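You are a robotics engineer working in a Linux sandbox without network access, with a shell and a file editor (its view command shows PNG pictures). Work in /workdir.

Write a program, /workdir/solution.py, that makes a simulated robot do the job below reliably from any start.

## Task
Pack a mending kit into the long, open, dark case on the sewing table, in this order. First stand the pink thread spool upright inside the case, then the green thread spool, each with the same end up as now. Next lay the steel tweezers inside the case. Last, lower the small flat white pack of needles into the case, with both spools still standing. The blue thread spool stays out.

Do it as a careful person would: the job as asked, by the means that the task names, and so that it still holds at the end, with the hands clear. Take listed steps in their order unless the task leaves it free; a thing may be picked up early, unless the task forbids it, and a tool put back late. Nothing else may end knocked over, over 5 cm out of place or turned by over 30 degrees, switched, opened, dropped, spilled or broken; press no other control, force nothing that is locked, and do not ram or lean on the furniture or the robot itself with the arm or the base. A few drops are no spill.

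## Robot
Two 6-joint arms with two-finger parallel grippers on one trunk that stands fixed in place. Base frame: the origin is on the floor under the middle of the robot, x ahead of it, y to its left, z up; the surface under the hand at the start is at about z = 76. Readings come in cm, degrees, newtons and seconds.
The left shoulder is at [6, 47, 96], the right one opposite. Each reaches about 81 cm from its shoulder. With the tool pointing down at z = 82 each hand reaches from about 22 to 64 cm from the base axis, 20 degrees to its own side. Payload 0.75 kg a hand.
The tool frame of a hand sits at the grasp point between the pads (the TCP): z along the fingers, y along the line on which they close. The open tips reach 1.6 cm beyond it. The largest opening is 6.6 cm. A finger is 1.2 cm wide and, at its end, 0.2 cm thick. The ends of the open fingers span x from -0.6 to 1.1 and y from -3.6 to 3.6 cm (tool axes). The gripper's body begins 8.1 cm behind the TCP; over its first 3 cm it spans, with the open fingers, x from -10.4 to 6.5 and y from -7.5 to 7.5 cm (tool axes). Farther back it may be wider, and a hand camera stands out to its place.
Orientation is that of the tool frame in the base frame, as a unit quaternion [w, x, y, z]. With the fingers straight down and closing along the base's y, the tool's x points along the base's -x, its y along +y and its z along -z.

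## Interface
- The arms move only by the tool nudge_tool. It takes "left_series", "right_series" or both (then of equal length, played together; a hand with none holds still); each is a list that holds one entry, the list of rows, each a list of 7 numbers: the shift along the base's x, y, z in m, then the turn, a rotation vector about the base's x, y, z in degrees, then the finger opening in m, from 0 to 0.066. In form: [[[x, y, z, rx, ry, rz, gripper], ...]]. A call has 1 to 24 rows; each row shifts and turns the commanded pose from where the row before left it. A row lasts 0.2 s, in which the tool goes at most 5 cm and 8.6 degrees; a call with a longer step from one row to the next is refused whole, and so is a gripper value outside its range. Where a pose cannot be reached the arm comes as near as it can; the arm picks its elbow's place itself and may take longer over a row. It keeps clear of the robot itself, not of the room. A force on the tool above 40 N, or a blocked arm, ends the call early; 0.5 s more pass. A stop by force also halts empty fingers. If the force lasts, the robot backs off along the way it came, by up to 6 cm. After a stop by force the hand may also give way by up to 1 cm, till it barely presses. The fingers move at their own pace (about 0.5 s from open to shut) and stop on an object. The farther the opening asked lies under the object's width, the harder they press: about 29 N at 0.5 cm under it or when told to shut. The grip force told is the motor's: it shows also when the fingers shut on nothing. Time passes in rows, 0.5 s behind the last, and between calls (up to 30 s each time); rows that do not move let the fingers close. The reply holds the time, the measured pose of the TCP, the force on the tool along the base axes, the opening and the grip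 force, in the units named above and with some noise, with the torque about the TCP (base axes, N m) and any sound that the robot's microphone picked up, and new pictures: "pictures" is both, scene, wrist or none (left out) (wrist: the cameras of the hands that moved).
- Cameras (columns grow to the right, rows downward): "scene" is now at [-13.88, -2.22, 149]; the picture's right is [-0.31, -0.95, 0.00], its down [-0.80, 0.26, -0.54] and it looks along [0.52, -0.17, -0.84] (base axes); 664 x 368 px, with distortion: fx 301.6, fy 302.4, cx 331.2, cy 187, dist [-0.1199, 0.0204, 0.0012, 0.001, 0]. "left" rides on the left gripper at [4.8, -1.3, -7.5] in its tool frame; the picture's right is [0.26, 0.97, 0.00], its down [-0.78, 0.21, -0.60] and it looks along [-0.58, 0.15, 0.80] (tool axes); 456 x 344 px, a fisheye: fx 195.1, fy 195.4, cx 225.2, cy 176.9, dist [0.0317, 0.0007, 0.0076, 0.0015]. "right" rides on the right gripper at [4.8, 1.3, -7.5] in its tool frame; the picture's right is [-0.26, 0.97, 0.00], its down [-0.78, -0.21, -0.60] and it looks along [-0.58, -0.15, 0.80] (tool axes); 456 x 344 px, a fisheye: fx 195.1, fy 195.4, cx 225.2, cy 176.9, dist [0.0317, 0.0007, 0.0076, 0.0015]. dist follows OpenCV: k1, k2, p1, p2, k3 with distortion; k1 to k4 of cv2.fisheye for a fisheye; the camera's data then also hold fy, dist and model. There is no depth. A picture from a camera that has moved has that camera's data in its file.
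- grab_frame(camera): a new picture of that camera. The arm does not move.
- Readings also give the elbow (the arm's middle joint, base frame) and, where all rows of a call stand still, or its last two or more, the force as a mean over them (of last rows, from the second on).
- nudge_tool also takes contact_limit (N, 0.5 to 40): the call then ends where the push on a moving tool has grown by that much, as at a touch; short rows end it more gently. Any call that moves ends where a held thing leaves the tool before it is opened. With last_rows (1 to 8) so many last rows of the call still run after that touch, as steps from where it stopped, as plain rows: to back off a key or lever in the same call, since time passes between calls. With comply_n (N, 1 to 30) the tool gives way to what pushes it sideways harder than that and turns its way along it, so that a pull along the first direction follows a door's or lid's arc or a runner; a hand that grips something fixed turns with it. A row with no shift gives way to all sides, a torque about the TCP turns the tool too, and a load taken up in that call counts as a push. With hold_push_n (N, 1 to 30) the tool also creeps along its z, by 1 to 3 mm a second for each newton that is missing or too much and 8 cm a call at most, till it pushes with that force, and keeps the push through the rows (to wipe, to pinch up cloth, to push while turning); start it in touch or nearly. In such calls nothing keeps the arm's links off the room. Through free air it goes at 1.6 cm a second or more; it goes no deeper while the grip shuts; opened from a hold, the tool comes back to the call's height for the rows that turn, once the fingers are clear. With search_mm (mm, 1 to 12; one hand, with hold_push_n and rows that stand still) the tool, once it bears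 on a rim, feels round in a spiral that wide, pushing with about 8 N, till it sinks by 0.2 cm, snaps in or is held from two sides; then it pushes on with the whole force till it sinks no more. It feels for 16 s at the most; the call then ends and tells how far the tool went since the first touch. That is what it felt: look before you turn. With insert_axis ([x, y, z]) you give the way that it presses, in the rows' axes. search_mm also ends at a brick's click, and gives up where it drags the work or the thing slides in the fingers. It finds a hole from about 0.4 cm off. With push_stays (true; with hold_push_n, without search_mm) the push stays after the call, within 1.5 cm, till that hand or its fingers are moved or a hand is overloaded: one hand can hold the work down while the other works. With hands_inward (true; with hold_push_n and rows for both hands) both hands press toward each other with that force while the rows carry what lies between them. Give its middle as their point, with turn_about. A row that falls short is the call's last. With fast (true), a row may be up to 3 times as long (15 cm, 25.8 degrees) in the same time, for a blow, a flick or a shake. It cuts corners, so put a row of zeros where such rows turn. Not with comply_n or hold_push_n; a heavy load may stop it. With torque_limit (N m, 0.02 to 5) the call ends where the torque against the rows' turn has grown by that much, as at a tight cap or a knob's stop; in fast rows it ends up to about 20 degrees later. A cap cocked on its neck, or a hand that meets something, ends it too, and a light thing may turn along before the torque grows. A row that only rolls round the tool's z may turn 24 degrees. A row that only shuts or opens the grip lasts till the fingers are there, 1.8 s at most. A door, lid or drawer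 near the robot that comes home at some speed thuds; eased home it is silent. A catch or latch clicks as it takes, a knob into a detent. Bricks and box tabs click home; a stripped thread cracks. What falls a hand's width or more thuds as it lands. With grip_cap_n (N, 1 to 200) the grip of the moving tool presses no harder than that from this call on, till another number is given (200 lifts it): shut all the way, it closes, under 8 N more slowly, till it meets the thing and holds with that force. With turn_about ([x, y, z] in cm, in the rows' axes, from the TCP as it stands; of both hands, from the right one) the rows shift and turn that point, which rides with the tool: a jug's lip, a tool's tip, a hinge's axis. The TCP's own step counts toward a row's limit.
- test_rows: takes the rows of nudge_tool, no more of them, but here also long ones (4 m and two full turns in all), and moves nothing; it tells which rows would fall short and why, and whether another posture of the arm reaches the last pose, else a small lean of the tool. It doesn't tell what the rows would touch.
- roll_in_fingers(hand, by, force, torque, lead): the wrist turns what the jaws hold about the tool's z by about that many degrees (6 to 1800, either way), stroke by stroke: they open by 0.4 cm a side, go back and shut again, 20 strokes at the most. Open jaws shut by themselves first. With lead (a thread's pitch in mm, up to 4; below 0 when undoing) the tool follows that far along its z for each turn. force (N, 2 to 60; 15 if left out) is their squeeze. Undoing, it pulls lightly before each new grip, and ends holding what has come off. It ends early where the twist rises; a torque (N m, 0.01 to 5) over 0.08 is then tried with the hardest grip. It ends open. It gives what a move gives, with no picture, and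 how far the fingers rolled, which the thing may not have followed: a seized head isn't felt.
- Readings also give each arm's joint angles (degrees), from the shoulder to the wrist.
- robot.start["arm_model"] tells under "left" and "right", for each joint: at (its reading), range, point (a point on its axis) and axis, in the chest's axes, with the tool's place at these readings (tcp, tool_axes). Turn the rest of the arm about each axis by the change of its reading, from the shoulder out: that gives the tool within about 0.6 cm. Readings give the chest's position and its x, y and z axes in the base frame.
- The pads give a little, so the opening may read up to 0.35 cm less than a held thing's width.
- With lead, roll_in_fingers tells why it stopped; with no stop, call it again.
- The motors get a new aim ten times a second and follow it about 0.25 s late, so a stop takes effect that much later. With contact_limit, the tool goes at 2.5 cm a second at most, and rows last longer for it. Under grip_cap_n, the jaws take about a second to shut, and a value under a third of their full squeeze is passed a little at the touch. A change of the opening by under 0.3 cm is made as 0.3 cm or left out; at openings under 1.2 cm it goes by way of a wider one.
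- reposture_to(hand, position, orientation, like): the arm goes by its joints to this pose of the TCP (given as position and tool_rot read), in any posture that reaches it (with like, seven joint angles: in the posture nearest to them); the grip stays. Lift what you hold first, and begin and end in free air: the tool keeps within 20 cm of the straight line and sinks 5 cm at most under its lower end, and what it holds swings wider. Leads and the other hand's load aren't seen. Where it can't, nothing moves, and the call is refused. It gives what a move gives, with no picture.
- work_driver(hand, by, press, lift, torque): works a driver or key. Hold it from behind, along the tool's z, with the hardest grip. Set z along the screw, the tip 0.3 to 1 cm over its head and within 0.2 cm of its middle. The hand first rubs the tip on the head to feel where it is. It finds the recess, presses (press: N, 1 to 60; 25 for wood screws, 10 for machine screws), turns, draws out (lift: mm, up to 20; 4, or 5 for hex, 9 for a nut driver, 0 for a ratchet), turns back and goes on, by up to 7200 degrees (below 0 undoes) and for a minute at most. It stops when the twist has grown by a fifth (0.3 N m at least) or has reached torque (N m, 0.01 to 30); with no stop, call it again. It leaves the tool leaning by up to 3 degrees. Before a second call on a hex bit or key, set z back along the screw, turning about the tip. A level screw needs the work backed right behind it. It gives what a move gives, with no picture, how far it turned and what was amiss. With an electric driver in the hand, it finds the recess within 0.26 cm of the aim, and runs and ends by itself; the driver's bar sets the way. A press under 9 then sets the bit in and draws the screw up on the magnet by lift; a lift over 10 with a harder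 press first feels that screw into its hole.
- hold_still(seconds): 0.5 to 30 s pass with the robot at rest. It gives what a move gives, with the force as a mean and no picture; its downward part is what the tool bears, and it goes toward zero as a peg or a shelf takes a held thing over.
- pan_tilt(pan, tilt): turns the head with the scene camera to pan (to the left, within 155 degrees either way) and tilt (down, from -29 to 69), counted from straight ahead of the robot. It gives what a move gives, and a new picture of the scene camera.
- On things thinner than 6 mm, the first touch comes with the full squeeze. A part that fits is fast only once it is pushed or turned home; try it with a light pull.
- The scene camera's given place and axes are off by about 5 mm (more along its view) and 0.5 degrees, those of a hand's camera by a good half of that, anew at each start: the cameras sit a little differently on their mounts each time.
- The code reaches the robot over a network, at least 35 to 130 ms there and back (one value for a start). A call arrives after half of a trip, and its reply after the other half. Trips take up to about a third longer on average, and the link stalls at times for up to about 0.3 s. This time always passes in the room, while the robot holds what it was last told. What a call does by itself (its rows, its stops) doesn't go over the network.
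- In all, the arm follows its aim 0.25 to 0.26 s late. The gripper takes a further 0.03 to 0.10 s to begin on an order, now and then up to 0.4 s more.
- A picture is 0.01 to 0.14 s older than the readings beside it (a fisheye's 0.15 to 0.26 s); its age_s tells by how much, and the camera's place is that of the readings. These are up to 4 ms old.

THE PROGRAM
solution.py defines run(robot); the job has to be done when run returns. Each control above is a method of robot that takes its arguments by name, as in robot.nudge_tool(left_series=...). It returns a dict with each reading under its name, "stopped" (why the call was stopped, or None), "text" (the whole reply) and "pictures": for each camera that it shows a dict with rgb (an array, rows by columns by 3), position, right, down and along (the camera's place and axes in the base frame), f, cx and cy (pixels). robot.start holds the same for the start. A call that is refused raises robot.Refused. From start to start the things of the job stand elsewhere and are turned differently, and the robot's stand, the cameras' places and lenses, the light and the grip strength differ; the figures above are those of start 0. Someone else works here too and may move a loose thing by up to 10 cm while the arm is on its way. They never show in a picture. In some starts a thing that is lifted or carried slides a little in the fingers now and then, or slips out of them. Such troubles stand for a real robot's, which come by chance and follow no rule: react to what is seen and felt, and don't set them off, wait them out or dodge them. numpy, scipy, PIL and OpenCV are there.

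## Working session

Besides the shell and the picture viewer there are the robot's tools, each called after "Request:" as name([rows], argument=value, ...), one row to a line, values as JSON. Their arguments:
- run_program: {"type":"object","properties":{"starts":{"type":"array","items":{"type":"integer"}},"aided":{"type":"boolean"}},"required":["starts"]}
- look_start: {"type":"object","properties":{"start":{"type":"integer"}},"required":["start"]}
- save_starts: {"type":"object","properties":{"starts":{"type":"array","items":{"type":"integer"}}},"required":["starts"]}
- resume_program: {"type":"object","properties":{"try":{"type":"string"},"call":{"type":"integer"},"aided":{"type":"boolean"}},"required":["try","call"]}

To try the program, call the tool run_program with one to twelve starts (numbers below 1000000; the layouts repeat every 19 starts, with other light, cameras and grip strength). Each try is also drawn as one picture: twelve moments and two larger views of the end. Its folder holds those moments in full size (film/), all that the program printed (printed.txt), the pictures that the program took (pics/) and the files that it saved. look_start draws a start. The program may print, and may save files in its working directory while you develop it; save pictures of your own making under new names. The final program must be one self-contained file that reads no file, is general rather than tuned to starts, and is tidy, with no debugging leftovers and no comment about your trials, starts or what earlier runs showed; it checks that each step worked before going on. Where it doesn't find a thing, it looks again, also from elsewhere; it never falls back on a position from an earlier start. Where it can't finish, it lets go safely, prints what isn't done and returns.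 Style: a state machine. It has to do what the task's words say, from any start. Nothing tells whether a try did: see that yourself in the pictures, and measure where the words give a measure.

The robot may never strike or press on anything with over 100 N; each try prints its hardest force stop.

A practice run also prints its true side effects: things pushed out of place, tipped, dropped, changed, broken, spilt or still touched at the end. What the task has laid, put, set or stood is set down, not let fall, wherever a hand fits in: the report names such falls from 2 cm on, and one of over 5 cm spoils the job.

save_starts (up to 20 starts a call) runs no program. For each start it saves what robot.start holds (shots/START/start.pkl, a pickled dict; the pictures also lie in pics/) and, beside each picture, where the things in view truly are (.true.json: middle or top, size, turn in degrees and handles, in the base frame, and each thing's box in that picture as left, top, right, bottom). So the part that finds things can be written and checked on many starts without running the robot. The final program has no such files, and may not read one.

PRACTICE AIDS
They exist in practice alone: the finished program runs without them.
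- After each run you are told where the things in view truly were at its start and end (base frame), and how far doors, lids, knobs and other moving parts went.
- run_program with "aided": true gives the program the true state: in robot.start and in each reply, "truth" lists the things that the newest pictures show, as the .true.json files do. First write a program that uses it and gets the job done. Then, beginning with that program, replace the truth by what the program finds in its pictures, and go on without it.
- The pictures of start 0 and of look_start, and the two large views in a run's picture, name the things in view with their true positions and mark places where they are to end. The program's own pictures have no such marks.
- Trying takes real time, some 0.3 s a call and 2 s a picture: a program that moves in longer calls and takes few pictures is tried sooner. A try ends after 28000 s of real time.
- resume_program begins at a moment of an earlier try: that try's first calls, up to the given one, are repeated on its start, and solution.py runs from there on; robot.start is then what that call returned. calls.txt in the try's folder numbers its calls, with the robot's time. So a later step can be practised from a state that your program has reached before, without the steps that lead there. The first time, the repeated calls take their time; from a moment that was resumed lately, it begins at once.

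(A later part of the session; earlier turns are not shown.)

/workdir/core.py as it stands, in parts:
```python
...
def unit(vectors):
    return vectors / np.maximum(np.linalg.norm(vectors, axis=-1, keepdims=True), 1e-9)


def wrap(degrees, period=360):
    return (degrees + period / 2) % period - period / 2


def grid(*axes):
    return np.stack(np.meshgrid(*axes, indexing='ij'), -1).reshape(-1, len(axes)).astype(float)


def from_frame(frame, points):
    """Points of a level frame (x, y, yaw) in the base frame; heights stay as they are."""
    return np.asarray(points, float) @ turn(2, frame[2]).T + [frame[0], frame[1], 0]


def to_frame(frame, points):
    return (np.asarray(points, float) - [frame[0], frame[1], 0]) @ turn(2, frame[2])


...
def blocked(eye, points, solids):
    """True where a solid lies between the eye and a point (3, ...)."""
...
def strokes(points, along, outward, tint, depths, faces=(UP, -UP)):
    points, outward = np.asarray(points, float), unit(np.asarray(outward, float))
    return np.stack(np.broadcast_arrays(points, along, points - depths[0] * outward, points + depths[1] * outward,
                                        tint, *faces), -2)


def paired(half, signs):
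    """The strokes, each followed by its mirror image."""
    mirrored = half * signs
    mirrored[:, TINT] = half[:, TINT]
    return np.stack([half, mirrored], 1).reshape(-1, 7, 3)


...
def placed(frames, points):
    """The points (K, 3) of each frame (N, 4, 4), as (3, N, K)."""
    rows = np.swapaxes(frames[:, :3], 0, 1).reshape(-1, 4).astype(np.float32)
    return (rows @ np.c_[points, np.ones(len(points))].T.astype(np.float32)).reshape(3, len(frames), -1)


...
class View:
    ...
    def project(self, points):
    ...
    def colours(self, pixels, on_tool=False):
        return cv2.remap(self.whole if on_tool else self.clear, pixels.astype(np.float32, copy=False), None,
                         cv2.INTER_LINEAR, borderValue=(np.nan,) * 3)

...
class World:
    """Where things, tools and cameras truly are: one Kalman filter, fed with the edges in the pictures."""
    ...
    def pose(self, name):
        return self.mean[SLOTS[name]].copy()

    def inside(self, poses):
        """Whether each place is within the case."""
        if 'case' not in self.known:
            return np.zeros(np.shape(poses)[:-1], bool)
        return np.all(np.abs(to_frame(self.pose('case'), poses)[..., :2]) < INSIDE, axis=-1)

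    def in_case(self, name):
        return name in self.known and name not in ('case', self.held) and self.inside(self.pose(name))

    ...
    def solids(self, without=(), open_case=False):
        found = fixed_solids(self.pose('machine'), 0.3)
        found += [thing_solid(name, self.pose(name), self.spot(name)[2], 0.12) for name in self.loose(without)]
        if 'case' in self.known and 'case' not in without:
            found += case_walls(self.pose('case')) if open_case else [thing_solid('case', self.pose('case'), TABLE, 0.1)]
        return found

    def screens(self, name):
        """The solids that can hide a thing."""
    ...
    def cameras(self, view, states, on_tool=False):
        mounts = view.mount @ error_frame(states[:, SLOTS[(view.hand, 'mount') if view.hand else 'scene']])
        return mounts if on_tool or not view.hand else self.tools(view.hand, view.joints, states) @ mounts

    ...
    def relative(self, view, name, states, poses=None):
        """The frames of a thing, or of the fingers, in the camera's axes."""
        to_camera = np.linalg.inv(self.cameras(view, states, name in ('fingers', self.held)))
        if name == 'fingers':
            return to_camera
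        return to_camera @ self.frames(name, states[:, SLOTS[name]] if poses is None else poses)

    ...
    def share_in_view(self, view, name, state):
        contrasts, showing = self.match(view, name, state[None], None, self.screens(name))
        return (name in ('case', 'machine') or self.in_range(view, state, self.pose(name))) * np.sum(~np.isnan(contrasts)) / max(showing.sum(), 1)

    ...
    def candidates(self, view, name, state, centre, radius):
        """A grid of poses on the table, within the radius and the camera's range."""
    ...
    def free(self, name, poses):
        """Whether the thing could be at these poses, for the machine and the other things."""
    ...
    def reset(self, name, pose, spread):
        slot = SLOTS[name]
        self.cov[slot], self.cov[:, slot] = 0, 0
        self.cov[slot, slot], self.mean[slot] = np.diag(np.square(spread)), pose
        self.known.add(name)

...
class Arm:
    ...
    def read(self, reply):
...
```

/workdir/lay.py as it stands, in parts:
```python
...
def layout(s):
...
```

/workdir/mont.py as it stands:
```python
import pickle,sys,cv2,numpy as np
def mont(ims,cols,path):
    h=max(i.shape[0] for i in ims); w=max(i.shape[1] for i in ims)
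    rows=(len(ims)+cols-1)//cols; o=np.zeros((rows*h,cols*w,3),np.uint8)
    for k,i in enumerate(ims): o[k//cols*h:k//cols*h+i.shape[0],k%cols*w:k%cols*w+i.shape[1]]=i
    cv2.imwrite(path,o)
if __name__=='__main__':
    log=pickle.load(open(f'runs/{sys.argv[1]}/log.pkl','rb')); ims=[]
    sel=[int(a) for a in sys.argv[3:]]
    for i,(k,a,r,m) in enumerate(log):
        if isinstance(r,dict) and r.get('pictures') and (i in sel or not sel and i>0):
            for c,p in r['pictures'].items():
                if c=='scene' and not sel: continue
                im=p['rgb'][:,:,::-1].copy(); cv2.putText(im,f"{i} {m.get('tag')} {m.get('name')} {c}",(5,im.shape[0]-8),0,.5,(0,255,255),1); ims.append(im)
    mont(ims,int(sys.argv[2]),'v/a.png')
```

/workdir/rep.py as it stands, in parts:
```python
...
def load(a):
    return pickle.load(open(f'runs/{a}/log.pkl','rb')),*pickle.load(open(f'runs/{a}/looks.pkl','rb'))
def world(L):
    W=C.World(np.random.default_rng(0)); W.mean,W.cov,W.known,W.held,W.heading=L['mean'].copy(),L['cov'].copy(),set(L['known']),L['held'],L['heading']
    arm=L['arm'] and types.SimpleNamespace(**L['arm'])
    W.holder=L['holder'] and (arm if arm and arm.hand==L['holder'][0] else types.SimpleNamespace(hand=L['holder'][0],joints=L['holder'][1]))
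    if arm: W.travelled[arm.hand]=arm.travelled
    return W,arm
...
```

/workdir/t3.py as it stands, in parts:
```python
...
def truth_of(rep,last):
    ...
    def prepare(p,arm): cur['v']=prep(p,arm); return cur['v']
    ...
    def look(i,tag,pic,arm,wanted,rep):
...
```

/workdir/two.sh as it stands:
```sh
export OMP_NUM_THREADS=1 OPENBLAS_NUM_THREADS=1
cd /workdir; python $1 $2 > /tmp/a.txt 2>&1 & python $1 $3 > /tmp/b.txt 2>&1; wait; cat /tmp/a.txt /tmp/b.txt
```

View /workdir/v/b.png

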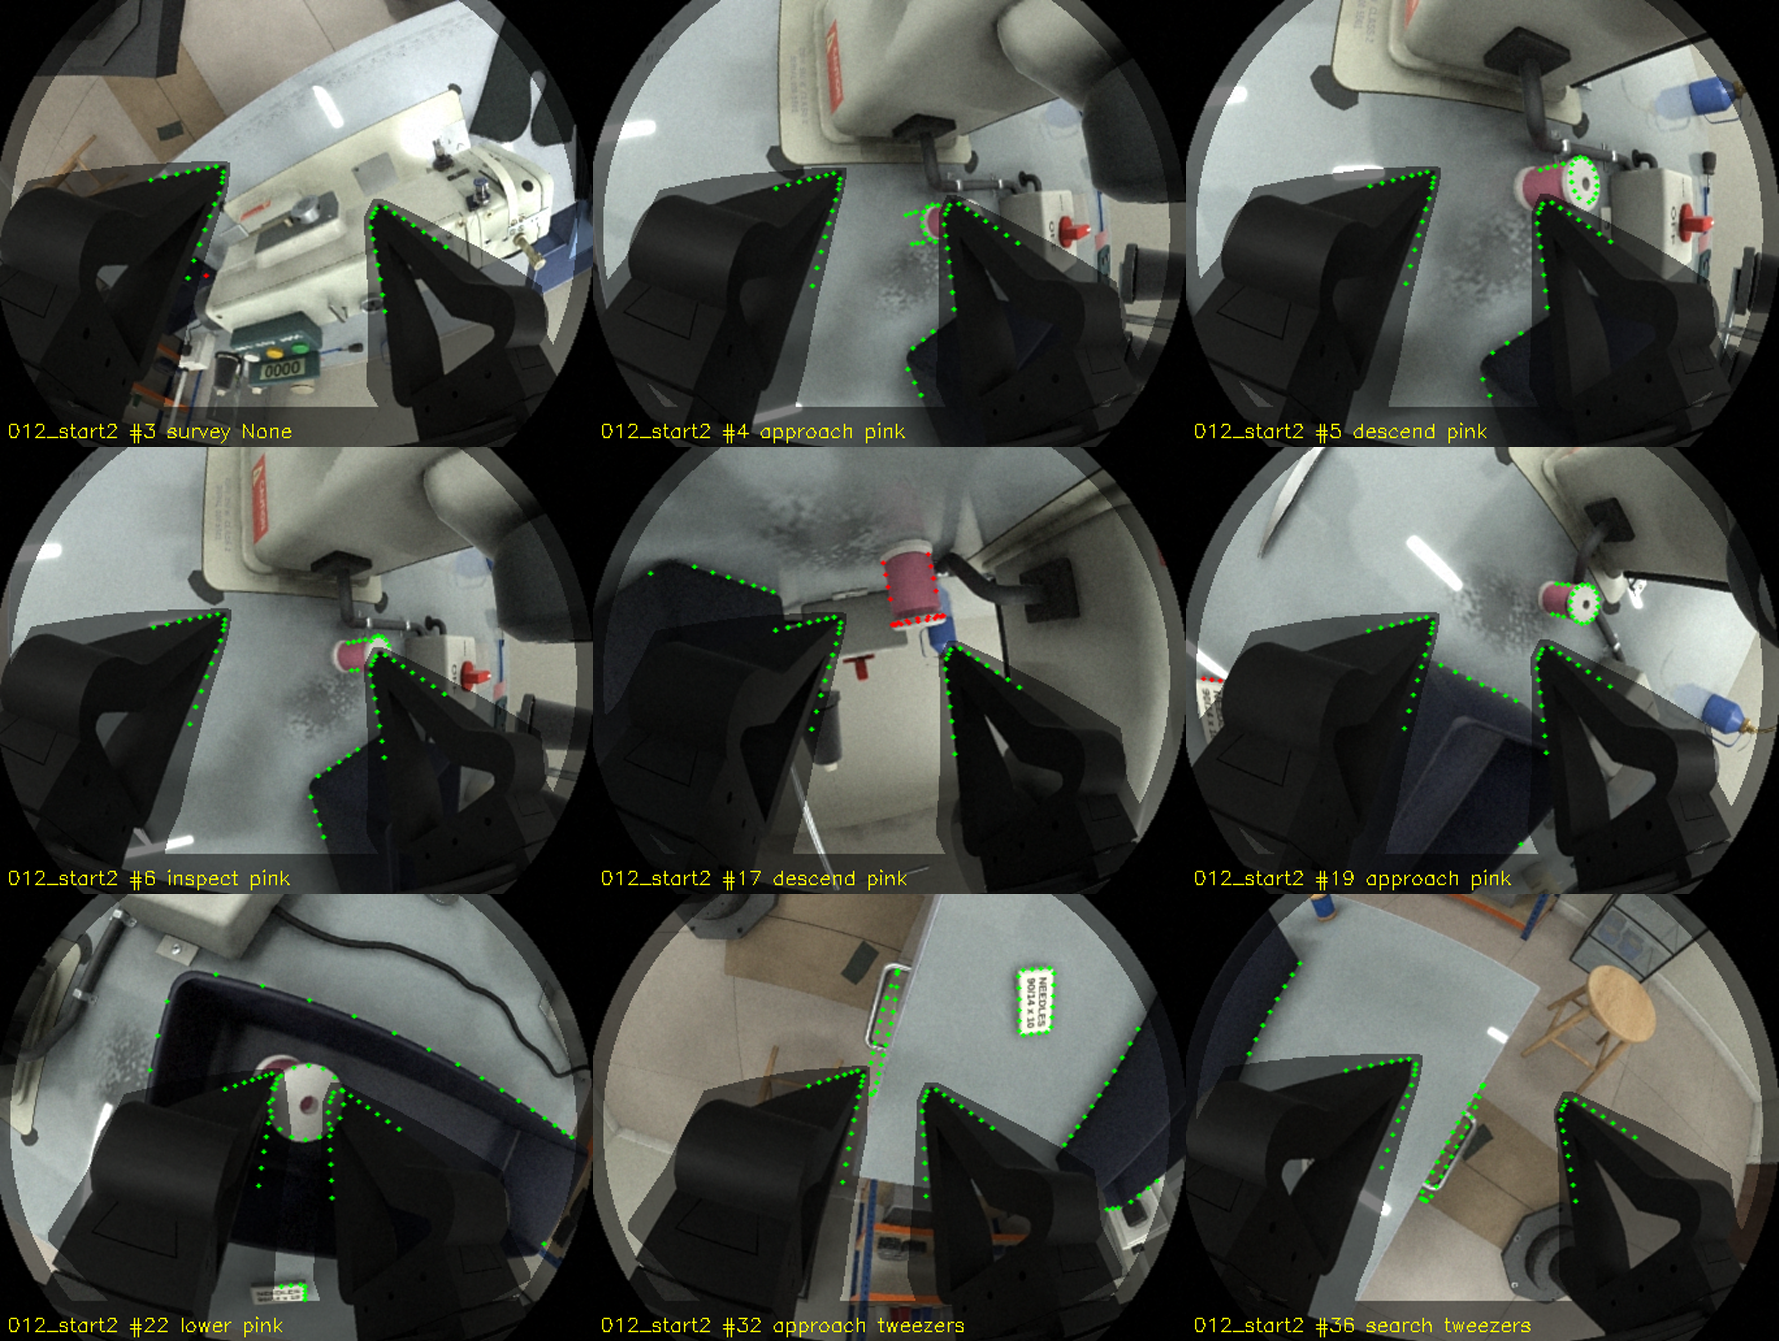

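View /workdir/v/a.png

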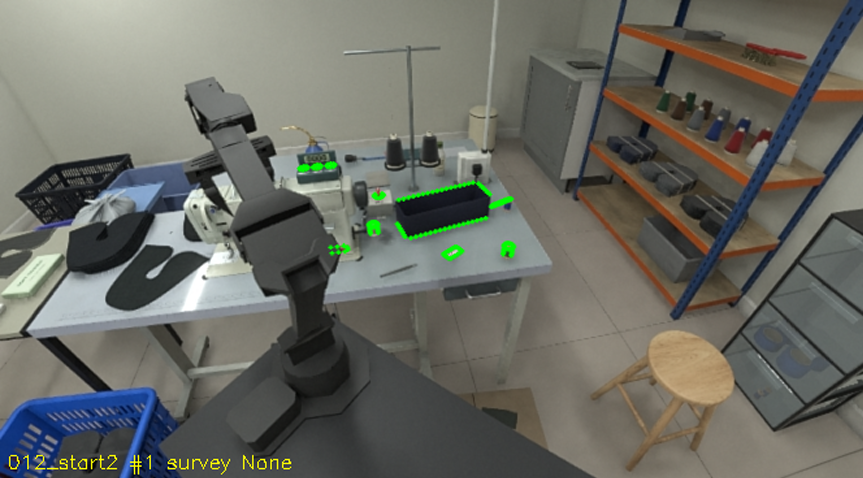

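```bash
cd /workdir && cat > tw.py <<'E'
# dataset of pictures that show the tweezers on the table: (tag, World, view, truth pose, share)
import sys,pickle,glob,os,types,numpy as np,core as C,lay,rep,cv2
from t3 import truth_of
def from_run(a):
    log,notes,looks=rep.load(a); last=lay.layout(int(a.split('start')[1]))
    for j,L in enumerate(looks):
        r=log[L['i']][2]; T=truth_of(r,last) if 'truth' in r else {}
        if 'machine' in L['known'] and 'case' in L['known'] and L['held']!='tweezers':
            yield dict(tag=f'{a}:{j}',L=L,pic=r['pictures'][L['hand'] or 'scene'],true=last['tweezers'].copy(),case=last['case'].copy())
def from_shot(s):
    st=pickle.load(open(f'shots/{s}/start.pkl','rb')); W=C.World(np.random.default_rng(0)); rb=types.SimpleNamespace(start=st); T=lay.layout(s)
    for h in (None,)+C.HANDS:
        arm=h and C.Arm(rb,h); W.look(st['pictures'][h or 'scene'],arm,['machine','case','green','blue','pink','pack'])
        if not {'machine','case'}<=W.known: return
        L=dict(mean=W.mean.copy(),cov=W.cov.copy(),known=set(W.known),held=None,heading=0,holder=None,hand=h,arm=arm and dict(hand=h,joints=arm.joints,opening=arm.opening,position=arm.position,axes=arm.axes,travelled=0))
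        yield dict(tag=f'shot{s}:{h}',L=L,pic=st['pictures'][h or 'scene'],true=T['tweezers'],case=T['case'])
def setup(d):
    W,arm=rep.world(d['L']); m=W.mean.copy(); v=W.prepare(d['pic'],arm); W.mean=m
    t=d['true'].copy(); t[:2]+=W.pose('case')[:2]-d['case'][:2]; W.reset('tweezers',t,(1,1,5)); return W,v,t
if __name__=='__main__':
    D=[]
    for a in sorted(os.listdir('runs')):
        if os.path.exists(f'runs/{a}/looks.pkl') and a<'013': D+=list(from_run(a))
    for s in range(20): D+=list(from_shot(s))
    for d in D:
        W,v,t=setup(d); d['share']=W.share_in_view(v,'tweezers',W.mean); d['incase']=bool(W.in_case('tweezers'))
    pickle.dump(D,open('/tmp/tw.pkl','wb')); print(len(D),sum(d['share']>.8 for d in D))
E
time python tw.py; for s in 5 8 10 11 13; do echo == $s; python rep.py 012_start$s | cut -c1-190 | grep -E "SETBACK|MOVED| X|TILT|TEXT|opening"; done
```

```text
246 109
== 5
  0 #3 surv l |twe 100% 0.30/0.32 X
 19 opening 2.26
 53 opening 2.3
 82 SETBACK in grasp the left arm was stopped: stopped in row 1 (left hand): the force on the tool passed its limit at 40 N (the readings are from after the stop); the commanded pose is now 
 98 opening 0.8
127 opening 0.8
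152 opening 2.91
154 #29 carr l |pac 100% 0.97 HELD[  0.9   1.6  19. ] d[-0.3  0.2  0.4] t8/10 |twe 100% 0.66/0.73 (-0.1 3.4 -179) tweezers MOVED [  -0.3    3.4 -178.2]
158 #30 lowe l |pac 100% 1.00 HELD[  0.9   1.6  18.5] d[-0.3  0.2  0.5] t11/13 tweezers MOVED [  0.1  -2.9 179.4]
== 8
  6 #1 surv s |cas n1.00 (0.9 -0.3 -1) |gre n0.94 (0.4 -0.1) |blu n0.93 |pin n1.00 (0.8 -0.1) |pac n1.00 (0.7 0.0 -2) |twe n0.58 X
  0 #2 surv r |gre 100% 0.97 (-0.1 0.6) |blu 100% 0.94 (-0.1 0.3) |twe n0.46 X
  0 #3 surv l |gre 100% 1.00 (-0.2 0.5) |twe n0.50 X
 18 opening 2.3
 44 #11 desc r |gre 100% -0.01/0.17 X
 44 SETBACK in descend the green spool is not where it was
 48 #12 insp r |cas 23% 0.44 (-0.2 0.3 1) |gre 100% -0.01/0.79 (-0.6 0.2) green MOVED [ 7.1 -0.5  1.2]
 58 opening 2.23
 84 opening 0.79
113 opening 2.92
== 10
  6 #1 surv s |cas n1.00 (1.2 1.6 1) |gre n0.98 (1.0 1.5) |blu n0.89 |pin n1.00 (0.8 1.5) |pac n1.00 (1.1 1.4 1) |twe n0.57 X
 17 opening 2.29
 47 opening 2.29
 74 #16 desc r |twe 100% 0.26/0.61 (0.4 0.5 177) tweezers MOVED [   8.3   -1.4 -178.7]
 74 SETBACK in descend the tweezers is not where it was
 81 #18 appr r |twe 100% 0.85 (0.2 0.1 -0) tweezers MOVED [ -0.   -0.2 179.9]
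 88 opening 0.81
120 opening 2.89
134 #28 insp r |gre 100% 1.00 (-0.1 -0.0) |blu 100% 0.32/0.34 X |pin 100% 0.99 (0.2 0.0) |pac 80% 1.00 (0.4 0.1 -1) TILT10 |twe 100% 0.80/0.82 (0.0 0.4 -0)
== 11
 17 opening 2.11
 46 opening 2.22
 74 opening 2.3
 95 #20 desc l |twe 100% 0.94 (0.4 0.2 -1) tweezers MOVED [ -0.4   0.6 178.5]
101 opening 0.82
131 opening 2.92
== 13
  6 #1 surv s |cas n1.00 (0.4 0.4 -1) |gre n0.94 (0.1 0.5) |blu n0.99 |pin n1.00 (0.4 0.5) |pac n1.00 (0.3 0.5 -0) |twe n0.57 X
  0 #2 surv r |twe n0.46 X
  0 #3 surv l |twe n0.56 X
 19 opening 2.32
 45 opening 2.32
 69 #16 desc l |twe 100% 0.24/0.69 (-0.1 -11.5 54) tweezers MOVED [-5.4 -6.2 56.7]
 69 SETBACK in descend the tweezers is not where it was
 73 #17 insp l |cas 71% 0.71/0.72 (-0.1 0.2 -0) |twe 97% 0.16/0.42 X
 75 #18 sear l |twe 100% 0.08/0.73 (-0.5 0.4 1) tweezers MOVED [ -0.4  11.7 -52.8]
 87 opening 0.8
119 opening 2.92
real	1m32.007s
user	2m26.922s
sys	0m19.764s
```

```bash
cd /workdir && cat > tw2.py <<'E'
import pickle,numpy as np,core as C,cv2,tw
from mont import mont
np.set_printoptions(precision=2,suppress=True,linewidth=170,sign=' ')
D=pickle.load(open('/tmp/tw.pkl','rb')); ims=[]; seen={}
for d in D:
    if d['share']<.85: continue
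    key=(d['tag'].split(':')[0],d['L']['hand'] is None,d['incase']); seen[key]=seen.get(key,0)+1
    if seen[key]>(1 if d['incase'] or key[1] else 2): continue
    W,v,t=tw.setup(d); f=W.relative(v,'tweezers',W.mean[None]); g=C.grid(np.arange(-3,3,.1),np.arange(-9,9,.1),[.6])[:,[1,0,2]]
    px=v.project(C.placed(f,g))[0].reshape(60,180,2).astype(np.float32); im=cv2.remap(d['pic']['rgb'][:,:,::-1].copy(),px,None,cv2.INTER_CUBIC)
    cv2.putText(im,d['tag'][-12:]+' %.0f'%np.linalg.norm(f[0,:3,3]),(1,9),0,.33,(0,0,255),1); ims.append(im)
mont(ims,8,'v/a.png'); print(len(ims))
E
python tw2.py
```

```text
65
```

View /workdir/v/a.png

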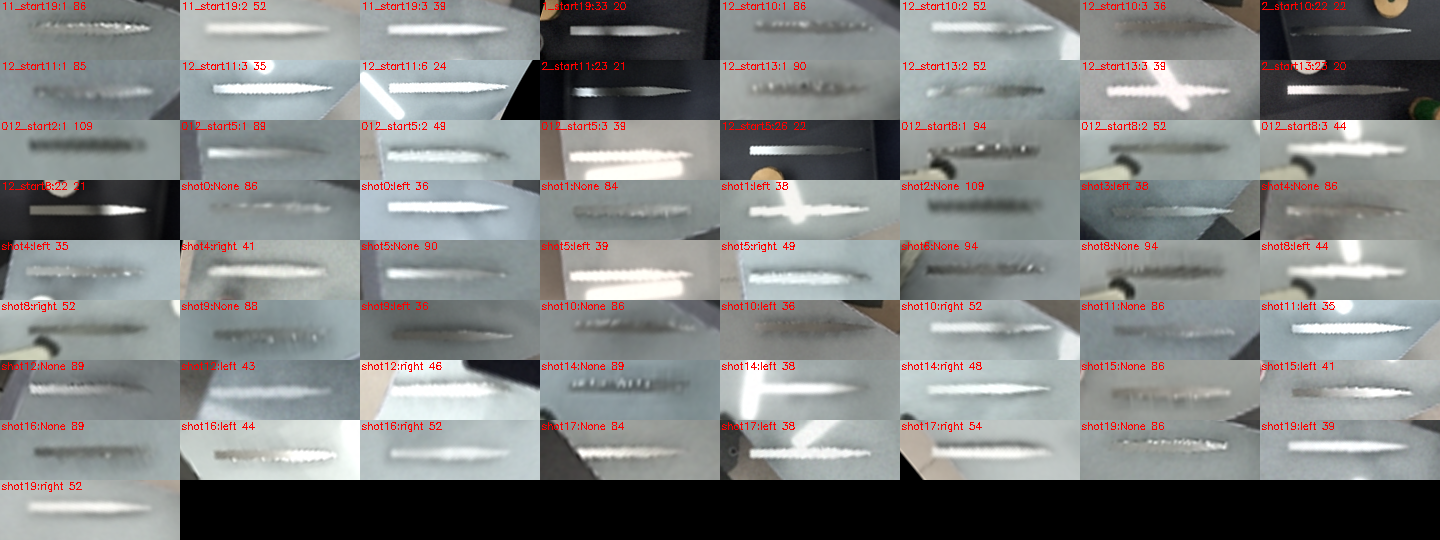

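```bash
cd /workdir && cat > tw3.py <<'E'
# mine true and false tweezers poses, and keep the colours round them
import sys,pickle,numpy as np,core as C,tw
D=pickle.load(open('/tmp/tw.pkl','rb')); part=int(sys.argv[1]); O=C.OUTLINES['tweezers']; out=[]
def sample(W,v,poses):
    f=W.relative(v,'tweezers',W.mean[None],poses); blur=max(1,np.linalg.norm(f[:,:3,3],axis=1).mean()/v.lens['f']/.17)
    o=O[:,C.OUTER]-O[:,C.POINT]
    r=[v.colours(v.project(C.placed(f,p))) for p in (O[:,C.INNER],O[:,C.POINT]+blur*o,O[:,C.POINT]+blur*o+.9*C.unit(o))]
    return np.stack(r,1),f
def quick(c):
    d=c[:,0]-c[:,1]; a=np.clip(d@(C.WARM/.04+C.LIGHT/1.5),-1,1); b=np.clip(d@C.WARM/.05+np.abs(d@C.LIGHT)/.3,-1,1)
    e=c[:,1,::2]-c[:,1,1::2]; pen=np.minimum(np.abs(e@C.LIGHT)/.5+np.abs(e@C.WARM)/.1,1)
    f=lambda x:np.fmin(x[:,::2],x[:,1::2])
    return np.stack([np.nan_to_num(x).mean(1) for x in (f(a),f(b),f(b)-pen)],1)
for d in D[part::2]:
    W,v,t=tw.setup(d); W.known.discard('tweezers'); scr=W.screens('tweezers'); cam=W.cameras(v,W.mean[None])[0]; P=[];S=[]
    for poses in W.candidates(v,'tweezers',W.mean,W.pose('machine'),62):
        s=quick(sample(W,v,poses)[0]); k=np.unique(np.argsort(-s,0)[:40]); P.append(poses[k])
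    if not P: continue
    P=np.vstack(P); P=P[W.free('tweezers',P)]
    def full(P):
        c,f=sample(W,v,P); h=C.blocked(cam[:3,3],C.placed(cam@f,O[:,C.POINT]),scr); c[h[:,None].repeat(3,1)]=np.nan; return c
    def false(P):
        q=C.to_frame(t,P); return (np.abs(q[:,1])>1.5)|(np.abs(q[:,0])>9)|(np.abs(C.wrap(P[:,2]-t[2],180))>15)
    P=P[false(P)]
    if not len(P): continue
    for sp in (1,.5):
        k=np.unique(np.argsort(-quick(full(P)),0)[:120]); P=np.repeat(P[k],10,0); P[:,2]+=180*(W.rng.random(len(P))<.3)*(sp==1); P+=sp*W.rng.normal(size=P.shape)*[.25,.25,2]; P=P[false(P)&W.free('tweezers',P)]
        if not len(P): break
    if not len(P): continue
    P=P[np.unique(np.argsort(-quick(full(P)),0)[:400])]
    T=C.from_frame(t,C.grid(np.arange(-1,1.1,.25),np.arange(-.8,.81,.08),t[2]+np.arange(-3,3.1,1)))
    T=T[np.unique(np.argsort(-quick(full(T)),0)[:100])]
    ref=C.from_frame(W.pose('machine'),C.grid(np.arange(-20,15,1.5),np.arange(-52,0,1.5),[C.TABLE])); hid=C.blocked(cam[:3,3],ref.T,W.solids())
    tab=v.colours(v.project(C.placed(np.linalg.inv(cam)[None],ref[~hid])))[0] if (~hid).any() else np.full((1,3),np.nan)
    out.append(dict(tag=d['tag'],share=d['share'],incase=d['incase'],dist=np.linalg.norm(cam[:3,3]-[*t[:2],76]),neg=full(P).astype(np.float16),pos=full(T).astype(np.float16),P=C.to_frame(W.pose('machine'),P),Pb=P,table=np.nanmedian(tab,0),inside=W.inside(P)))
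pickle.dump(out,open(f'/tmp/tw3_{part}.pkl','wb'))
E
time bash two.sh tw3.py 0 1 2>&1 | tail -5
```

```text
real	3m30.935s
user	6m33.149s
sys	0m18.326s
```

```bash
cd /workdir && cat > tw4.py <<'E'
import pickle,numpy as np,core as C,warnings
warnings.simplefilter('ignore')
np.set_printoptions(precision=2,suppress=True,linewidth=170,sign=' ')
D=sum([pickle.load(open(f'/tmp/tw3_{k}.pkl','rb')) for k in (0,1)],[])
L,Wm,G=C.LIGHT,C.WARM,C.GREEN
def tot(x):
    seen=~np.isnan(x); return np.where(seen,x,0).sum(1)/(.6*seen.sum(1)+.4*x.shape[1])
pm=lambda x:np.fmin(x[:,::2],x[:,1::2])
def A(c,t,p): return tot(pm(np.clip((c[:,0]-c[:,1])@(Wm/.04+L/1.5),-1,1)))
def B(c,t,p):
    d=c[:,0]-c[:,1]; b=np.clip(d@Wm/p[0]+np.abs(d@L)/p[1],-1,1)
    b=b-np.clip((np.abs(d@Wm)-p[2])/.1,0,1)
    e=c[:,2,::2]-c[:,2,1::2]; pen=np.clip(np.abs(e@L)/p[3]+np.abs(e@Wm)/p[4]-p[5],0,1)*p[6]
    return tot(pm(b)-np.nan_to_num(pen))
def ev(f,p=None,show=0):
    R=[]
    for d in D:
        m=(d['P'][:,0]<16)&(d['P'][:,0]>-20.8)&(d['P'][:,1]>-53)&(d['P'][:,1]<8)&~d['inside']
        s=f(d['neg'].astype(np.float32),d['table'],p)*m; R.append((f(d['pos'].astype(np.float32),d['table'],p).max(),s.max(),d['share'],d['incase'],d['dist'],*d['P'][s.argmax(),:2]))
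    R=np.array(R); ok=(R[:,2]>.85)&(R[:,3]==0)
    if show:
        for nm,m in(('near',ok&(R[:,4]<30)),('mid',ok&(R[:,4]>=30)&(R[:,4]<60)),('far',ok&(R[:,4]>60)),('case',(R[:,2]>.85)&(R[:,3]==1))): print(nm,m.sum(),np.percentile(R[m,0],[0,10,25,50]),end=' ')
        print('\n neg',np.percentile(R[:,1],[50,75,90,97,100]),'beaten',(R[ok,1]>R[ok,0]).sum())
        if show>1:
            for k in np.argsort(-R[:,1])[:14]: print('  N',D[k]['tag'],R[k])
            for k in [k for k in np.argsort(R[:,0]) if ok[k]][:10]: print('  P',D[k]['tag'],R[k])
    return R,ok
if __name__=='__main__':
    ev(A,None,2); ev(B,[.05,.3,.2,.5,.1,.3,1],2)
E
python tw4.py
```

```text
near 30 [ 0.55  0.72  0.82  0.88] mid 36 [ 0.14  0.38  0.53  0.65] far 23 [ 0.11  0.29  0.39  0.57] case 17 [ 0.66  0.74  0.87  0.94] 
 neg [ 0.58  0.71  0.81  0.92  1.  ] beaten 24
  N 012_start11:24 [  1.     1.     0.75   1.    22.75  -7.31 -24.45]
  N 012_start5:9 [  0.     0.97   0.     0.    39.78 -12.05 -52.52]
  N 012_start10:10 [  0.     0.95   0.     0.    31.37 -15.96 -51.1 ]
  N 012_start11:13 [  0.     0.93   0.     0.    41.72  -2.79 -48.29]
  N 012_start11:11 [  0.     0.93   0.     0.    42.14  -2.99 -48.24]
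  N shot12:left [ 0.68  0.92  1.    0.   43.29 -2.98  2.51]
  N 012_start8:5 [ 0.87  0.92  1.    0.   25.55 -2.91  2.47]
  N 012_start8:6 [ 0.95  0.92  1.    0.   21.19 -3.24  2.49]
  N shot19:None [ 0.75  0.92  1.    0.   85.87 -3.01  2.49]
  N 011_start19:17 [ 0.97  0.91  1.    0.   19.62 -2.72  2.62]
  N 011_start19:8 [ 0.94  0.9   0.81  0.   18.09 -3.17  2.7 ]
  N 012_start8:19 [ 0.84  0.89  1.    0.   13.18 -3.2   2.67]
  N 012_start10:17 [ 0.93  0.89  0.78  0.   23.3  -3.22  2.63]
  N shot19:left [ 0.86  0.88  1.    0.   39.13 -2.52  2.53]
  P shot2:None [  0.11   0.63   1.     0.   109.18  12.91 -49.79]
  P 012_start2:1 [  0.13   0.64   1.     0.   109.14  12.66 -49.64]
  P shot5:left [  0.14   0.48   1.     0.    39.33  -0.49 -40.34]
  P 012_start5:3 [  0.14   0.47   1.     0.    39.32  -0.3  -42.41]
  P shot17:right [  0.22   0.41   1.     0.    54.12   7.29 -47.39]
  P 012_start8:1 [  0.29   0.51   1.     0.    93.98  14.47 -48.59]
  P shot8:None [  0.3    0.     1.     0.    94.11  23.29   0.67]
  P shot14:None [  0.35   0.52   1.     0.    89.49  -2.68 -32.16]
  P 012_start13:1 [  0.38   0.47   1.     0.    90.24  -3.87 -43.26]
  P 012_start8:2 [  0.38   0.44   1.     0.    52.28  12.2  -48.03]
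near 30 [ 0.71  0.79  0.87  0.94] mid 36 [ 0.13  0.56  0.75  0.89] far 23 [ 0.69  0.72  0.74  0.8 ] case 17 [ 0.5   0.62  0.77  0.86] 
 neg [ 0.85  0.92  0.94  0.95  1.  ] beaten 43
  N 012_start2:18 [  0.     1.     0.     0.    11.1    5.18 -11.64]
  N 012_start2:16 [  0.     1.     0.     0.    10.79   5.52 -11.62]
  N 012_start11:24 [  0.76   1.     0.75   1.    22.75  -7.3  -24.38]
  N 012_start2:31 [  0.17   0.97   0.     0.    30.51   0.65 -18.56]
  N 012_start10:10 [  0.     0.97   0.     0.    31.37 -16.55 -51.03]
  N 012_start11:13 [  0.     0.97   0.     0.    41.72  -2.79 -48.29]
  N 012_start5:9 [  0.     0.97   0.     0.    39.78 -12.18 -52.51]
  N 012_start2:36 [  0.     0.96   0.     0.    33.18   4.3  -35.8 ]
  N 012_start2:33 [  0.     0.95   0.     0.    25.24   2.95 -30.23]
  N 012_start2:37 [  0.     0.95   0.     0.    31.59   2.49 -27.01]
  N 012_start13:11 [  0.     0.95   0.     0.    44.95  -0.8  -32.9 ]
  N 012_start13:19 [  0.9    0.95   1.     0.    20.77  -1.05 -13.7 ]
  N shot8:right [  0.8    0.95   1.     0.    52.26   2.35 -35.86]
  N 012_start8:1 [  0.74   0.95   1.     0.    93.98   0.43 -17.88]
  P shot5:left [  0.13   0.89   1.     0.    39.33   5.88 -11.77]
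  P 012_start5:3 [  0.14   0.9    1.     0.    39.32   6.62 -11.88]
  P shot17:right [  0.43   0.85   1.     0.    54.12  -4.55 -12.76]
  P shot12:right [  0.53   0.86   1.     0.    45.57 -17.09 -20.01]
  P 012_start8:3 [  0.59   0.85   1.     0.    44.16   5.8  -11.04]
  P shot8:left [  0.6    0.87   1.     0.    43.81   6.15 -11.08]
  P shot17:left [  0.61   0.86   1.     0.    38.39  -4.45 -11.75]
  P 012_start13:3 [  0.67   0.85   1.     0.    39.25  -1.05 -20.24]
  P shot0:None [  0.69   0.45   1.     0.    85.8    8.78 -29.97]
  P 012_start10:1 [  0.7    0.92   1.     0.    85.75   0.65 -27.33]
```

```bash
cd /workdir && cat > tw5.py <<'E'
from tw4 import *
import sys
def Cf(c,t,p):
    d=c[:,0]-c[:,1]; b=np.clip(d@Wm/p[0]+np.abs(d@L)/p[1],-1,1)
    i=c[:,0]-t; o=c[:,2]-t
    ramp=lambda x,a,w:np.clip((np.abs(x)-a)/w,0,1)
    odd=np.maximum(np.maximum(ramp(o@Wm,p[2],p[3]),ramp(o@L,p[4],p[5])),0)*p[6]
    b=b-np.nan_to_num(odd)-ramp(i@Wm-.05,p[7],.1)-ramp(i@G,p[8],.05)-ramp(np.minimum(i@L,0),p[9],.3)
    x=pm(b); return tot(x[:,:11])*(1-p[10])+p[10]*tot(x[:,11:])
if __name__=='__main__':
    ev(Cf,[.05,.3,.03,.05,.35,.3,1,.1,.05,.9,.3],2)
E
python tw5.py
```

```text
near 30 [ 0.75  0.77  0.82  0.91] mid 36 [ 0.19  0.46  0.76  0.85] far 23 [ 0.61  0.71  0.74  0.81] case 17 [-0.76 -0.54 -0.19 -0.01] 
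 neg [ 0.7   0.79  0.86  0.92  1.  ] beaten 27
  N 012_start11:24 [  0.     1.     0.75   1.    22.75  -7.3  -24.38]
  N 012_start11:13 [  0.     0.97   0.     0.    41.72  -2.79 -48.29]
  N 012_start5:9 [  0.     0.97   0.     0.    39.78 -12.05 -52.52]
  N 012_start2:16 [  0.     0.95   0.     0.    10.79   5.11 -11.45]
  N 012_start5:4 [  0.69   0.94   0.34   0.    23.07   5.67 -12.38]
  N shot15:left [  0.98   0.92   1.     0.    41.35  -3.1  -36.44]
  N 012_start2:1 [  0.82   0.92   1.     0.   109.14   3.87 -36.01]
  N 012_start11:11 [  0.     0.92   0.     0.    42.14  -3.27 -48.26]
  N shot1:right [  0.71   0.91   0.     0.    59.53   0.21 -35.88]
  N 012_start2:18 [  0.     0.91   0.     0.    11.1    3.86 -11.66]
  N shot2:None [  0.82   0.9    1.     0.   109.18  -0.02 -19.12]
  N shot14:None [  0.73   0.9    1.     0.    89.49   5.6  -12.57]
  N 012_start8:1 [  0.76   0.9    1.     0.    93.98   0.29 -17.67]
  N 012_start8:23 [  0.     0.89   0.     1.    28.32 -15.71 -35.32]
  P shot5:left [  0.19   0.79   1.     0.    39.33   6.19 -11.71]
  P 012_start5:3 [  0.19   0.79   1.     0.    39.32   6.62 -11.88]
  P shot17:right [  0.23   0.84   1.     0.    54.12  -4.74 -31.98]
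  P shot12:right [  0.41   0.8    1.     0.    45.57 -17.09 -20.01]
  P shot17:left [  0.51   0.77   1.     0.    38.39  -4.52 -11.97]
  P shot17:None [  0.61   0.74   1.     0.    83.74  -4.69 -12.79]
  P shot3:left [  0.67   0.83   1.     0.    37.52 -12.92 -15.01]
  P shot0:None [  0.69   0.34   1.     0.    85.8    9.68 -46.24]
  P 012_start10:1 [  0.7    0.85   1.     0.    85.75   0.52 -27.96]
  P 012_start13:1 [  0.72   0.89   1.     0.    90.24  -1.07 -32.78]
```

```bash
cd /workdir && cat > tw6.py <<'E'
from tw5 import *
import tw,cv2
from mont import mont
def shown(f,p,n=24):
    R,ok=ev(f,p); S={d['tag']:d for d in pickle.load(open('/tmp/tw.pkl','rb'))}; ims=[]
    for k in np.argsort(-R[:,1])[:n]:
        d=D[k]; m=(d['P'][:,0]<16)&(d['P'][:,0]>-20.8)&(d['P'][:,1]>-53)&(d['P'][:,1]<8)&~d['inside']
        pose=d['Pb'][(f(d['neg'].astype(np.float32),d['table'],p)*m).argmax()]; W,v,t=tw.setup(S[d['tag']]); fr=W.relative(v,'tweezers',W.mean[None],pose[None])
        g=C.grid(np.arange(-5,5,.08),np.arange(-11,11,.08),[.6])[:,[1,0,2]]; px=v.project(C.placed(fr,g))[0].reshape(125,275,2).astype(np.float32)
        im=cv2.remap(S[d['tag']]['pic']['rgb'][:,:,::-1].copy(),px,None,cv2.INTER_CUBIC)
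        for x in(-6,6): cv2.circle(im,(int((x+11)/.08),62),2,(0,255,0),-1)
        cv2.putText(im,d['tag'][-12:]+' %.2f'%R[k,1],(1,11),0,.42,(0,0,255),1); ims.append(im)
    mont(ims,6,'v/a.png')
if __name__=='__main__': shown(Cf,[.05,.3,.03,.05,.35,.3,1,.1,.05,.9,.3])
E
python tw6.py
```

```text
(no output)
```

View /workdir/v/a.png

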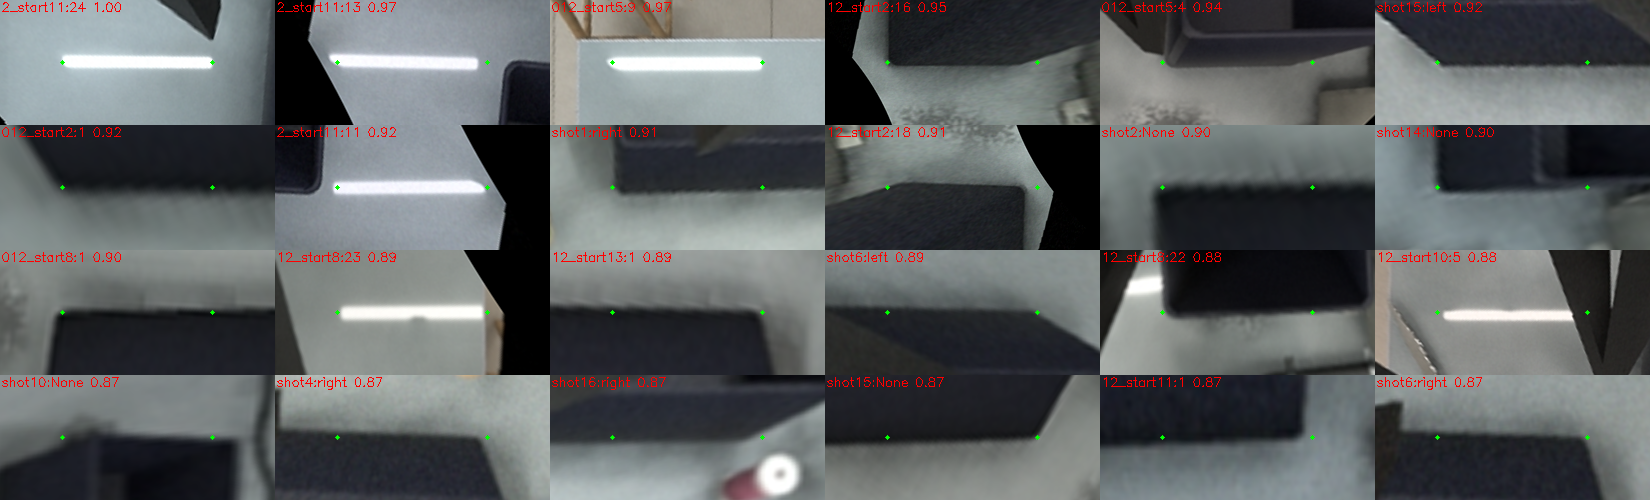

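```bash
cd /workdir && python - <<'E'
s=open('tw3.py').read()
s=s.replace("O=C.OUTLINES['tweezers'];","O=np.vstack([C.OUTLINES['tweezers'],C.paired(C.strokes(C.grid((4.3,4.7,5.1),[.1],[.6]),[1,0,0],[0,1,0],C.LIGHT,(.1,.25)),[1,-1,1])]);")
s=s.replace("""    d=c[:,0]-c[:,1]; a=np.clip(d@(C.WARM/.04+C.LIGHT/1.5),-1,1); b=np.clip(d@C.WARM/.05+np.abs(d@C.LIGHT)/.3,-1,1)
    e=c[:,1,::2]-c[:,1,1::2]; pen=np.minimum(np.abs(e@C.LIGHT)/.5+np.abs(e@C.WARM)/.1,1)
    f=lambda x:np.fmin(x[:,::2],x[:,1::2])
    return np.stack([np.nan_to_num(x).mean(1) for x in (f(a),f(b),f(b)-pen)],1)""",
"""    d=c[:,0]-c[:,1]; f=lambda x:np.minimum(x[:,::2],x[:,1::2]); w,l=d@C.WARM,d@C.LIGHT
    a=f(np.clip(w/.04+l/1.5,-1,1)); b=np.clip(np.maximum(f(w/.05+l/.3),f(w/.05-l/.3)),-1,1)
    e=c[:,2,::2]-c[:,2,1::2]; pen=np.minimum(np.abs(e@C.LIGHT)/.7+np.abs(e@C.WARM)/.15,1); sat=c[:,0,::2].min(-1)>5.5
    return np.stack([np.nan_to_num(x).mean(1) for x in (a,b,b-pen,b-sat,b-pen-sat)]+[np.nan_to_num(b).mean(1)+np.nan_to_num(b[:,-3:]).mean(1)],1)""")
open('tw3.py','w').write(s)
E
time bash two.sh tw3.py 0 1 2>&1 | tail -5
cat > tw5.py <<'E'
from tw4 import *
import sys
ramp=lambda x,a,w:np.clip((np.abs(x)-a)/w,0,1)
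both=lambda x:np.minimum(x[:,::2],x[:,1::2])
def Cf(c,t,p):
    d=c[:,0]-c[:,1]; w,l=d@Wm/p[0],d@L/p[1]
    b=np.clip(np.maximum(both(w+l),both(w-l)),-1,1)
    e=c[:,2,::2]-c[:,2,1::2]; b[:,:11]-=np.nan_to_num(p[2]*np.maximum(ramp(e@Wm,.04,.06),ramp(e@L,.25,.4)))[:,:11]
    b-=p[3]*ramp(both(d@Wm),.15,.1)
    sat=np.nanmean(np.where(np.isnan(c[:,0,:18,0]),np.nan,c[:,0,:18].min(-1)>5.5),1)
    taper=np.nan_to_num(np.clip(both(d[:,-6:]@L)/p[5],0,1)).mean(1)
    return tot(b[:,:11])*(1-p[6])+p[6]*tot(b[:,11:16])-p[4]*np.nan_to_num(sat)**2*(1-taper)
if __name__=='__main__':
    for p in ([.05,.3,0,0,0,.1,.3],[.05,.3,1,0,0,.1,.3],[.05,.3,1,1,0,.1,.3]): ev(Cf,p,1)
    ev(Cf,[.05,.3,1,1,.6,.1,.3],2)
E
python tw5.py
```

```text
near 30 [ 0.89  0.91  0.94  0.99] mid 36 [ 0.46  0.71  0.85  0.92] far 23 [ 0.67  0.7   0.74  0.81] case 17 [ 0.76  0.8   0.95  1.  ] 
 neg [ 0.56  0.65  0.76  0.87  1.  ] beaten 1
near 30 [ 0.79  0.84  0.9   0.94] mid 36 [ 0.27  0.6   0.73  0.92] far 23 [ 0.62  0.69  0.71  0.77] case 17 [ 0.55  0.65  0.85  0.92] 
 neg [ 0.48  0.61  0.72  0.85  1.  ] beaten 3
near 30 [ 0.79  0.84  0.9   0.94] mid 36 [ 0.27  0.6   0.73  0.92] far 23 [ 0.62  0.69  0.71  0.77] case 17 [ 0.55  0.65  0.85  0.92] 
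 neg [ 0.48  0.61  0.72  0.85  1.  ] beaten 3
near 30 [ 0.54  0.84  0.9   0.94] mid 36 [ 0.08  0.56  0.73  0.92] far 23 [ 0.62  0.69  0.71  0.77] case 17 [ 0.55  0.65  0.85  0.92] 
 neg [ 0.44  0.53  0.61  0.77  0.97] beaten 4
  N 012_start10:10 [  0.     0.97   0.     0.    31.37 -16.55 -51.04]
  N 012_start8:14 [  0.     0.85   0.     0.    41.48 -17.36 -48.81]
  N 012_start10:5 [  0.39   0.84   0.44   0.    22.02 -10.67 -20.65]
  N 012_start11:13 [  0.     0.84   0.     0.    41.72  -2.67 -48.24]
  N 012_start11:12 [  0.     0.82   0.     0.    38.47   1.3  -44.66]
  N shot9:left [  0.99   0.78   1.     0.    35.57 -18.43 -28.8 ]
  N 012_start11:24 [  0.99   0.78   0.75   1.    22.75  -7.52 -24.32]
  N 012_start2:25 [  0.     0.77   0.     0.    37.28 -17.19 -50.75]
  N 012_start8:23 [  0.12   0.76   0.     1.    28.32 -14.88 -35.38]
  N 012_start11:11 [  0.     0.75   0.     0.    42.14  -3.21 -48.09]
  N 012_start5:10 [  0.     0.73   0.     0.    37.92 -10.57 -51.  ]
  N shot3:left [  0.78   0.72   1.     0.    37.52 -19.95 -31.43]
  N shot3:None [  0.56   0.69   0.84   0.    84.88  14.91 -32.69]
  N 012_start10:4 [  0.63   0.67   0.62   0.    24.36 -12.48 -22.01]
  P shot5:left [  0.08   0.44   1.     0.    39.33  15.06 -18.24]
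  P 012_start5:3 [  0.09   0.44   1.     0.    39.32  15.15 -18.36]
  P shot12:right [ 0.22  0.33  1.    0.   45.57 -6.01 -1.74]
  P shot17:right [  0.41   0.35   1.     0.    54.12 -16.52 -25.47]
  P 012_start8:18 [  0.54   0.58   1.     0.    19.49  14.16   0.04]
  P 012_start8:1 [ 0.62  0.39  1.    0.   93.98 -6.96 -7.05]
  P 012_start8:19 [  0.64   0.54   1.     0.    13.18  14.78   0.2 ]
  P shot0:None [  0.67   0.39   1.     0.    85.8   15.28 -36.65]
  P shot11:None [  0.69   0.22   1.     0.    86.21  14.69 -50.94]
  P shot8:None [  0.7    0.34   1.     0.    94.11   8.86 -48.53]
real	5m44.992s
user	10m56.511s
sys	0m22.220s
```

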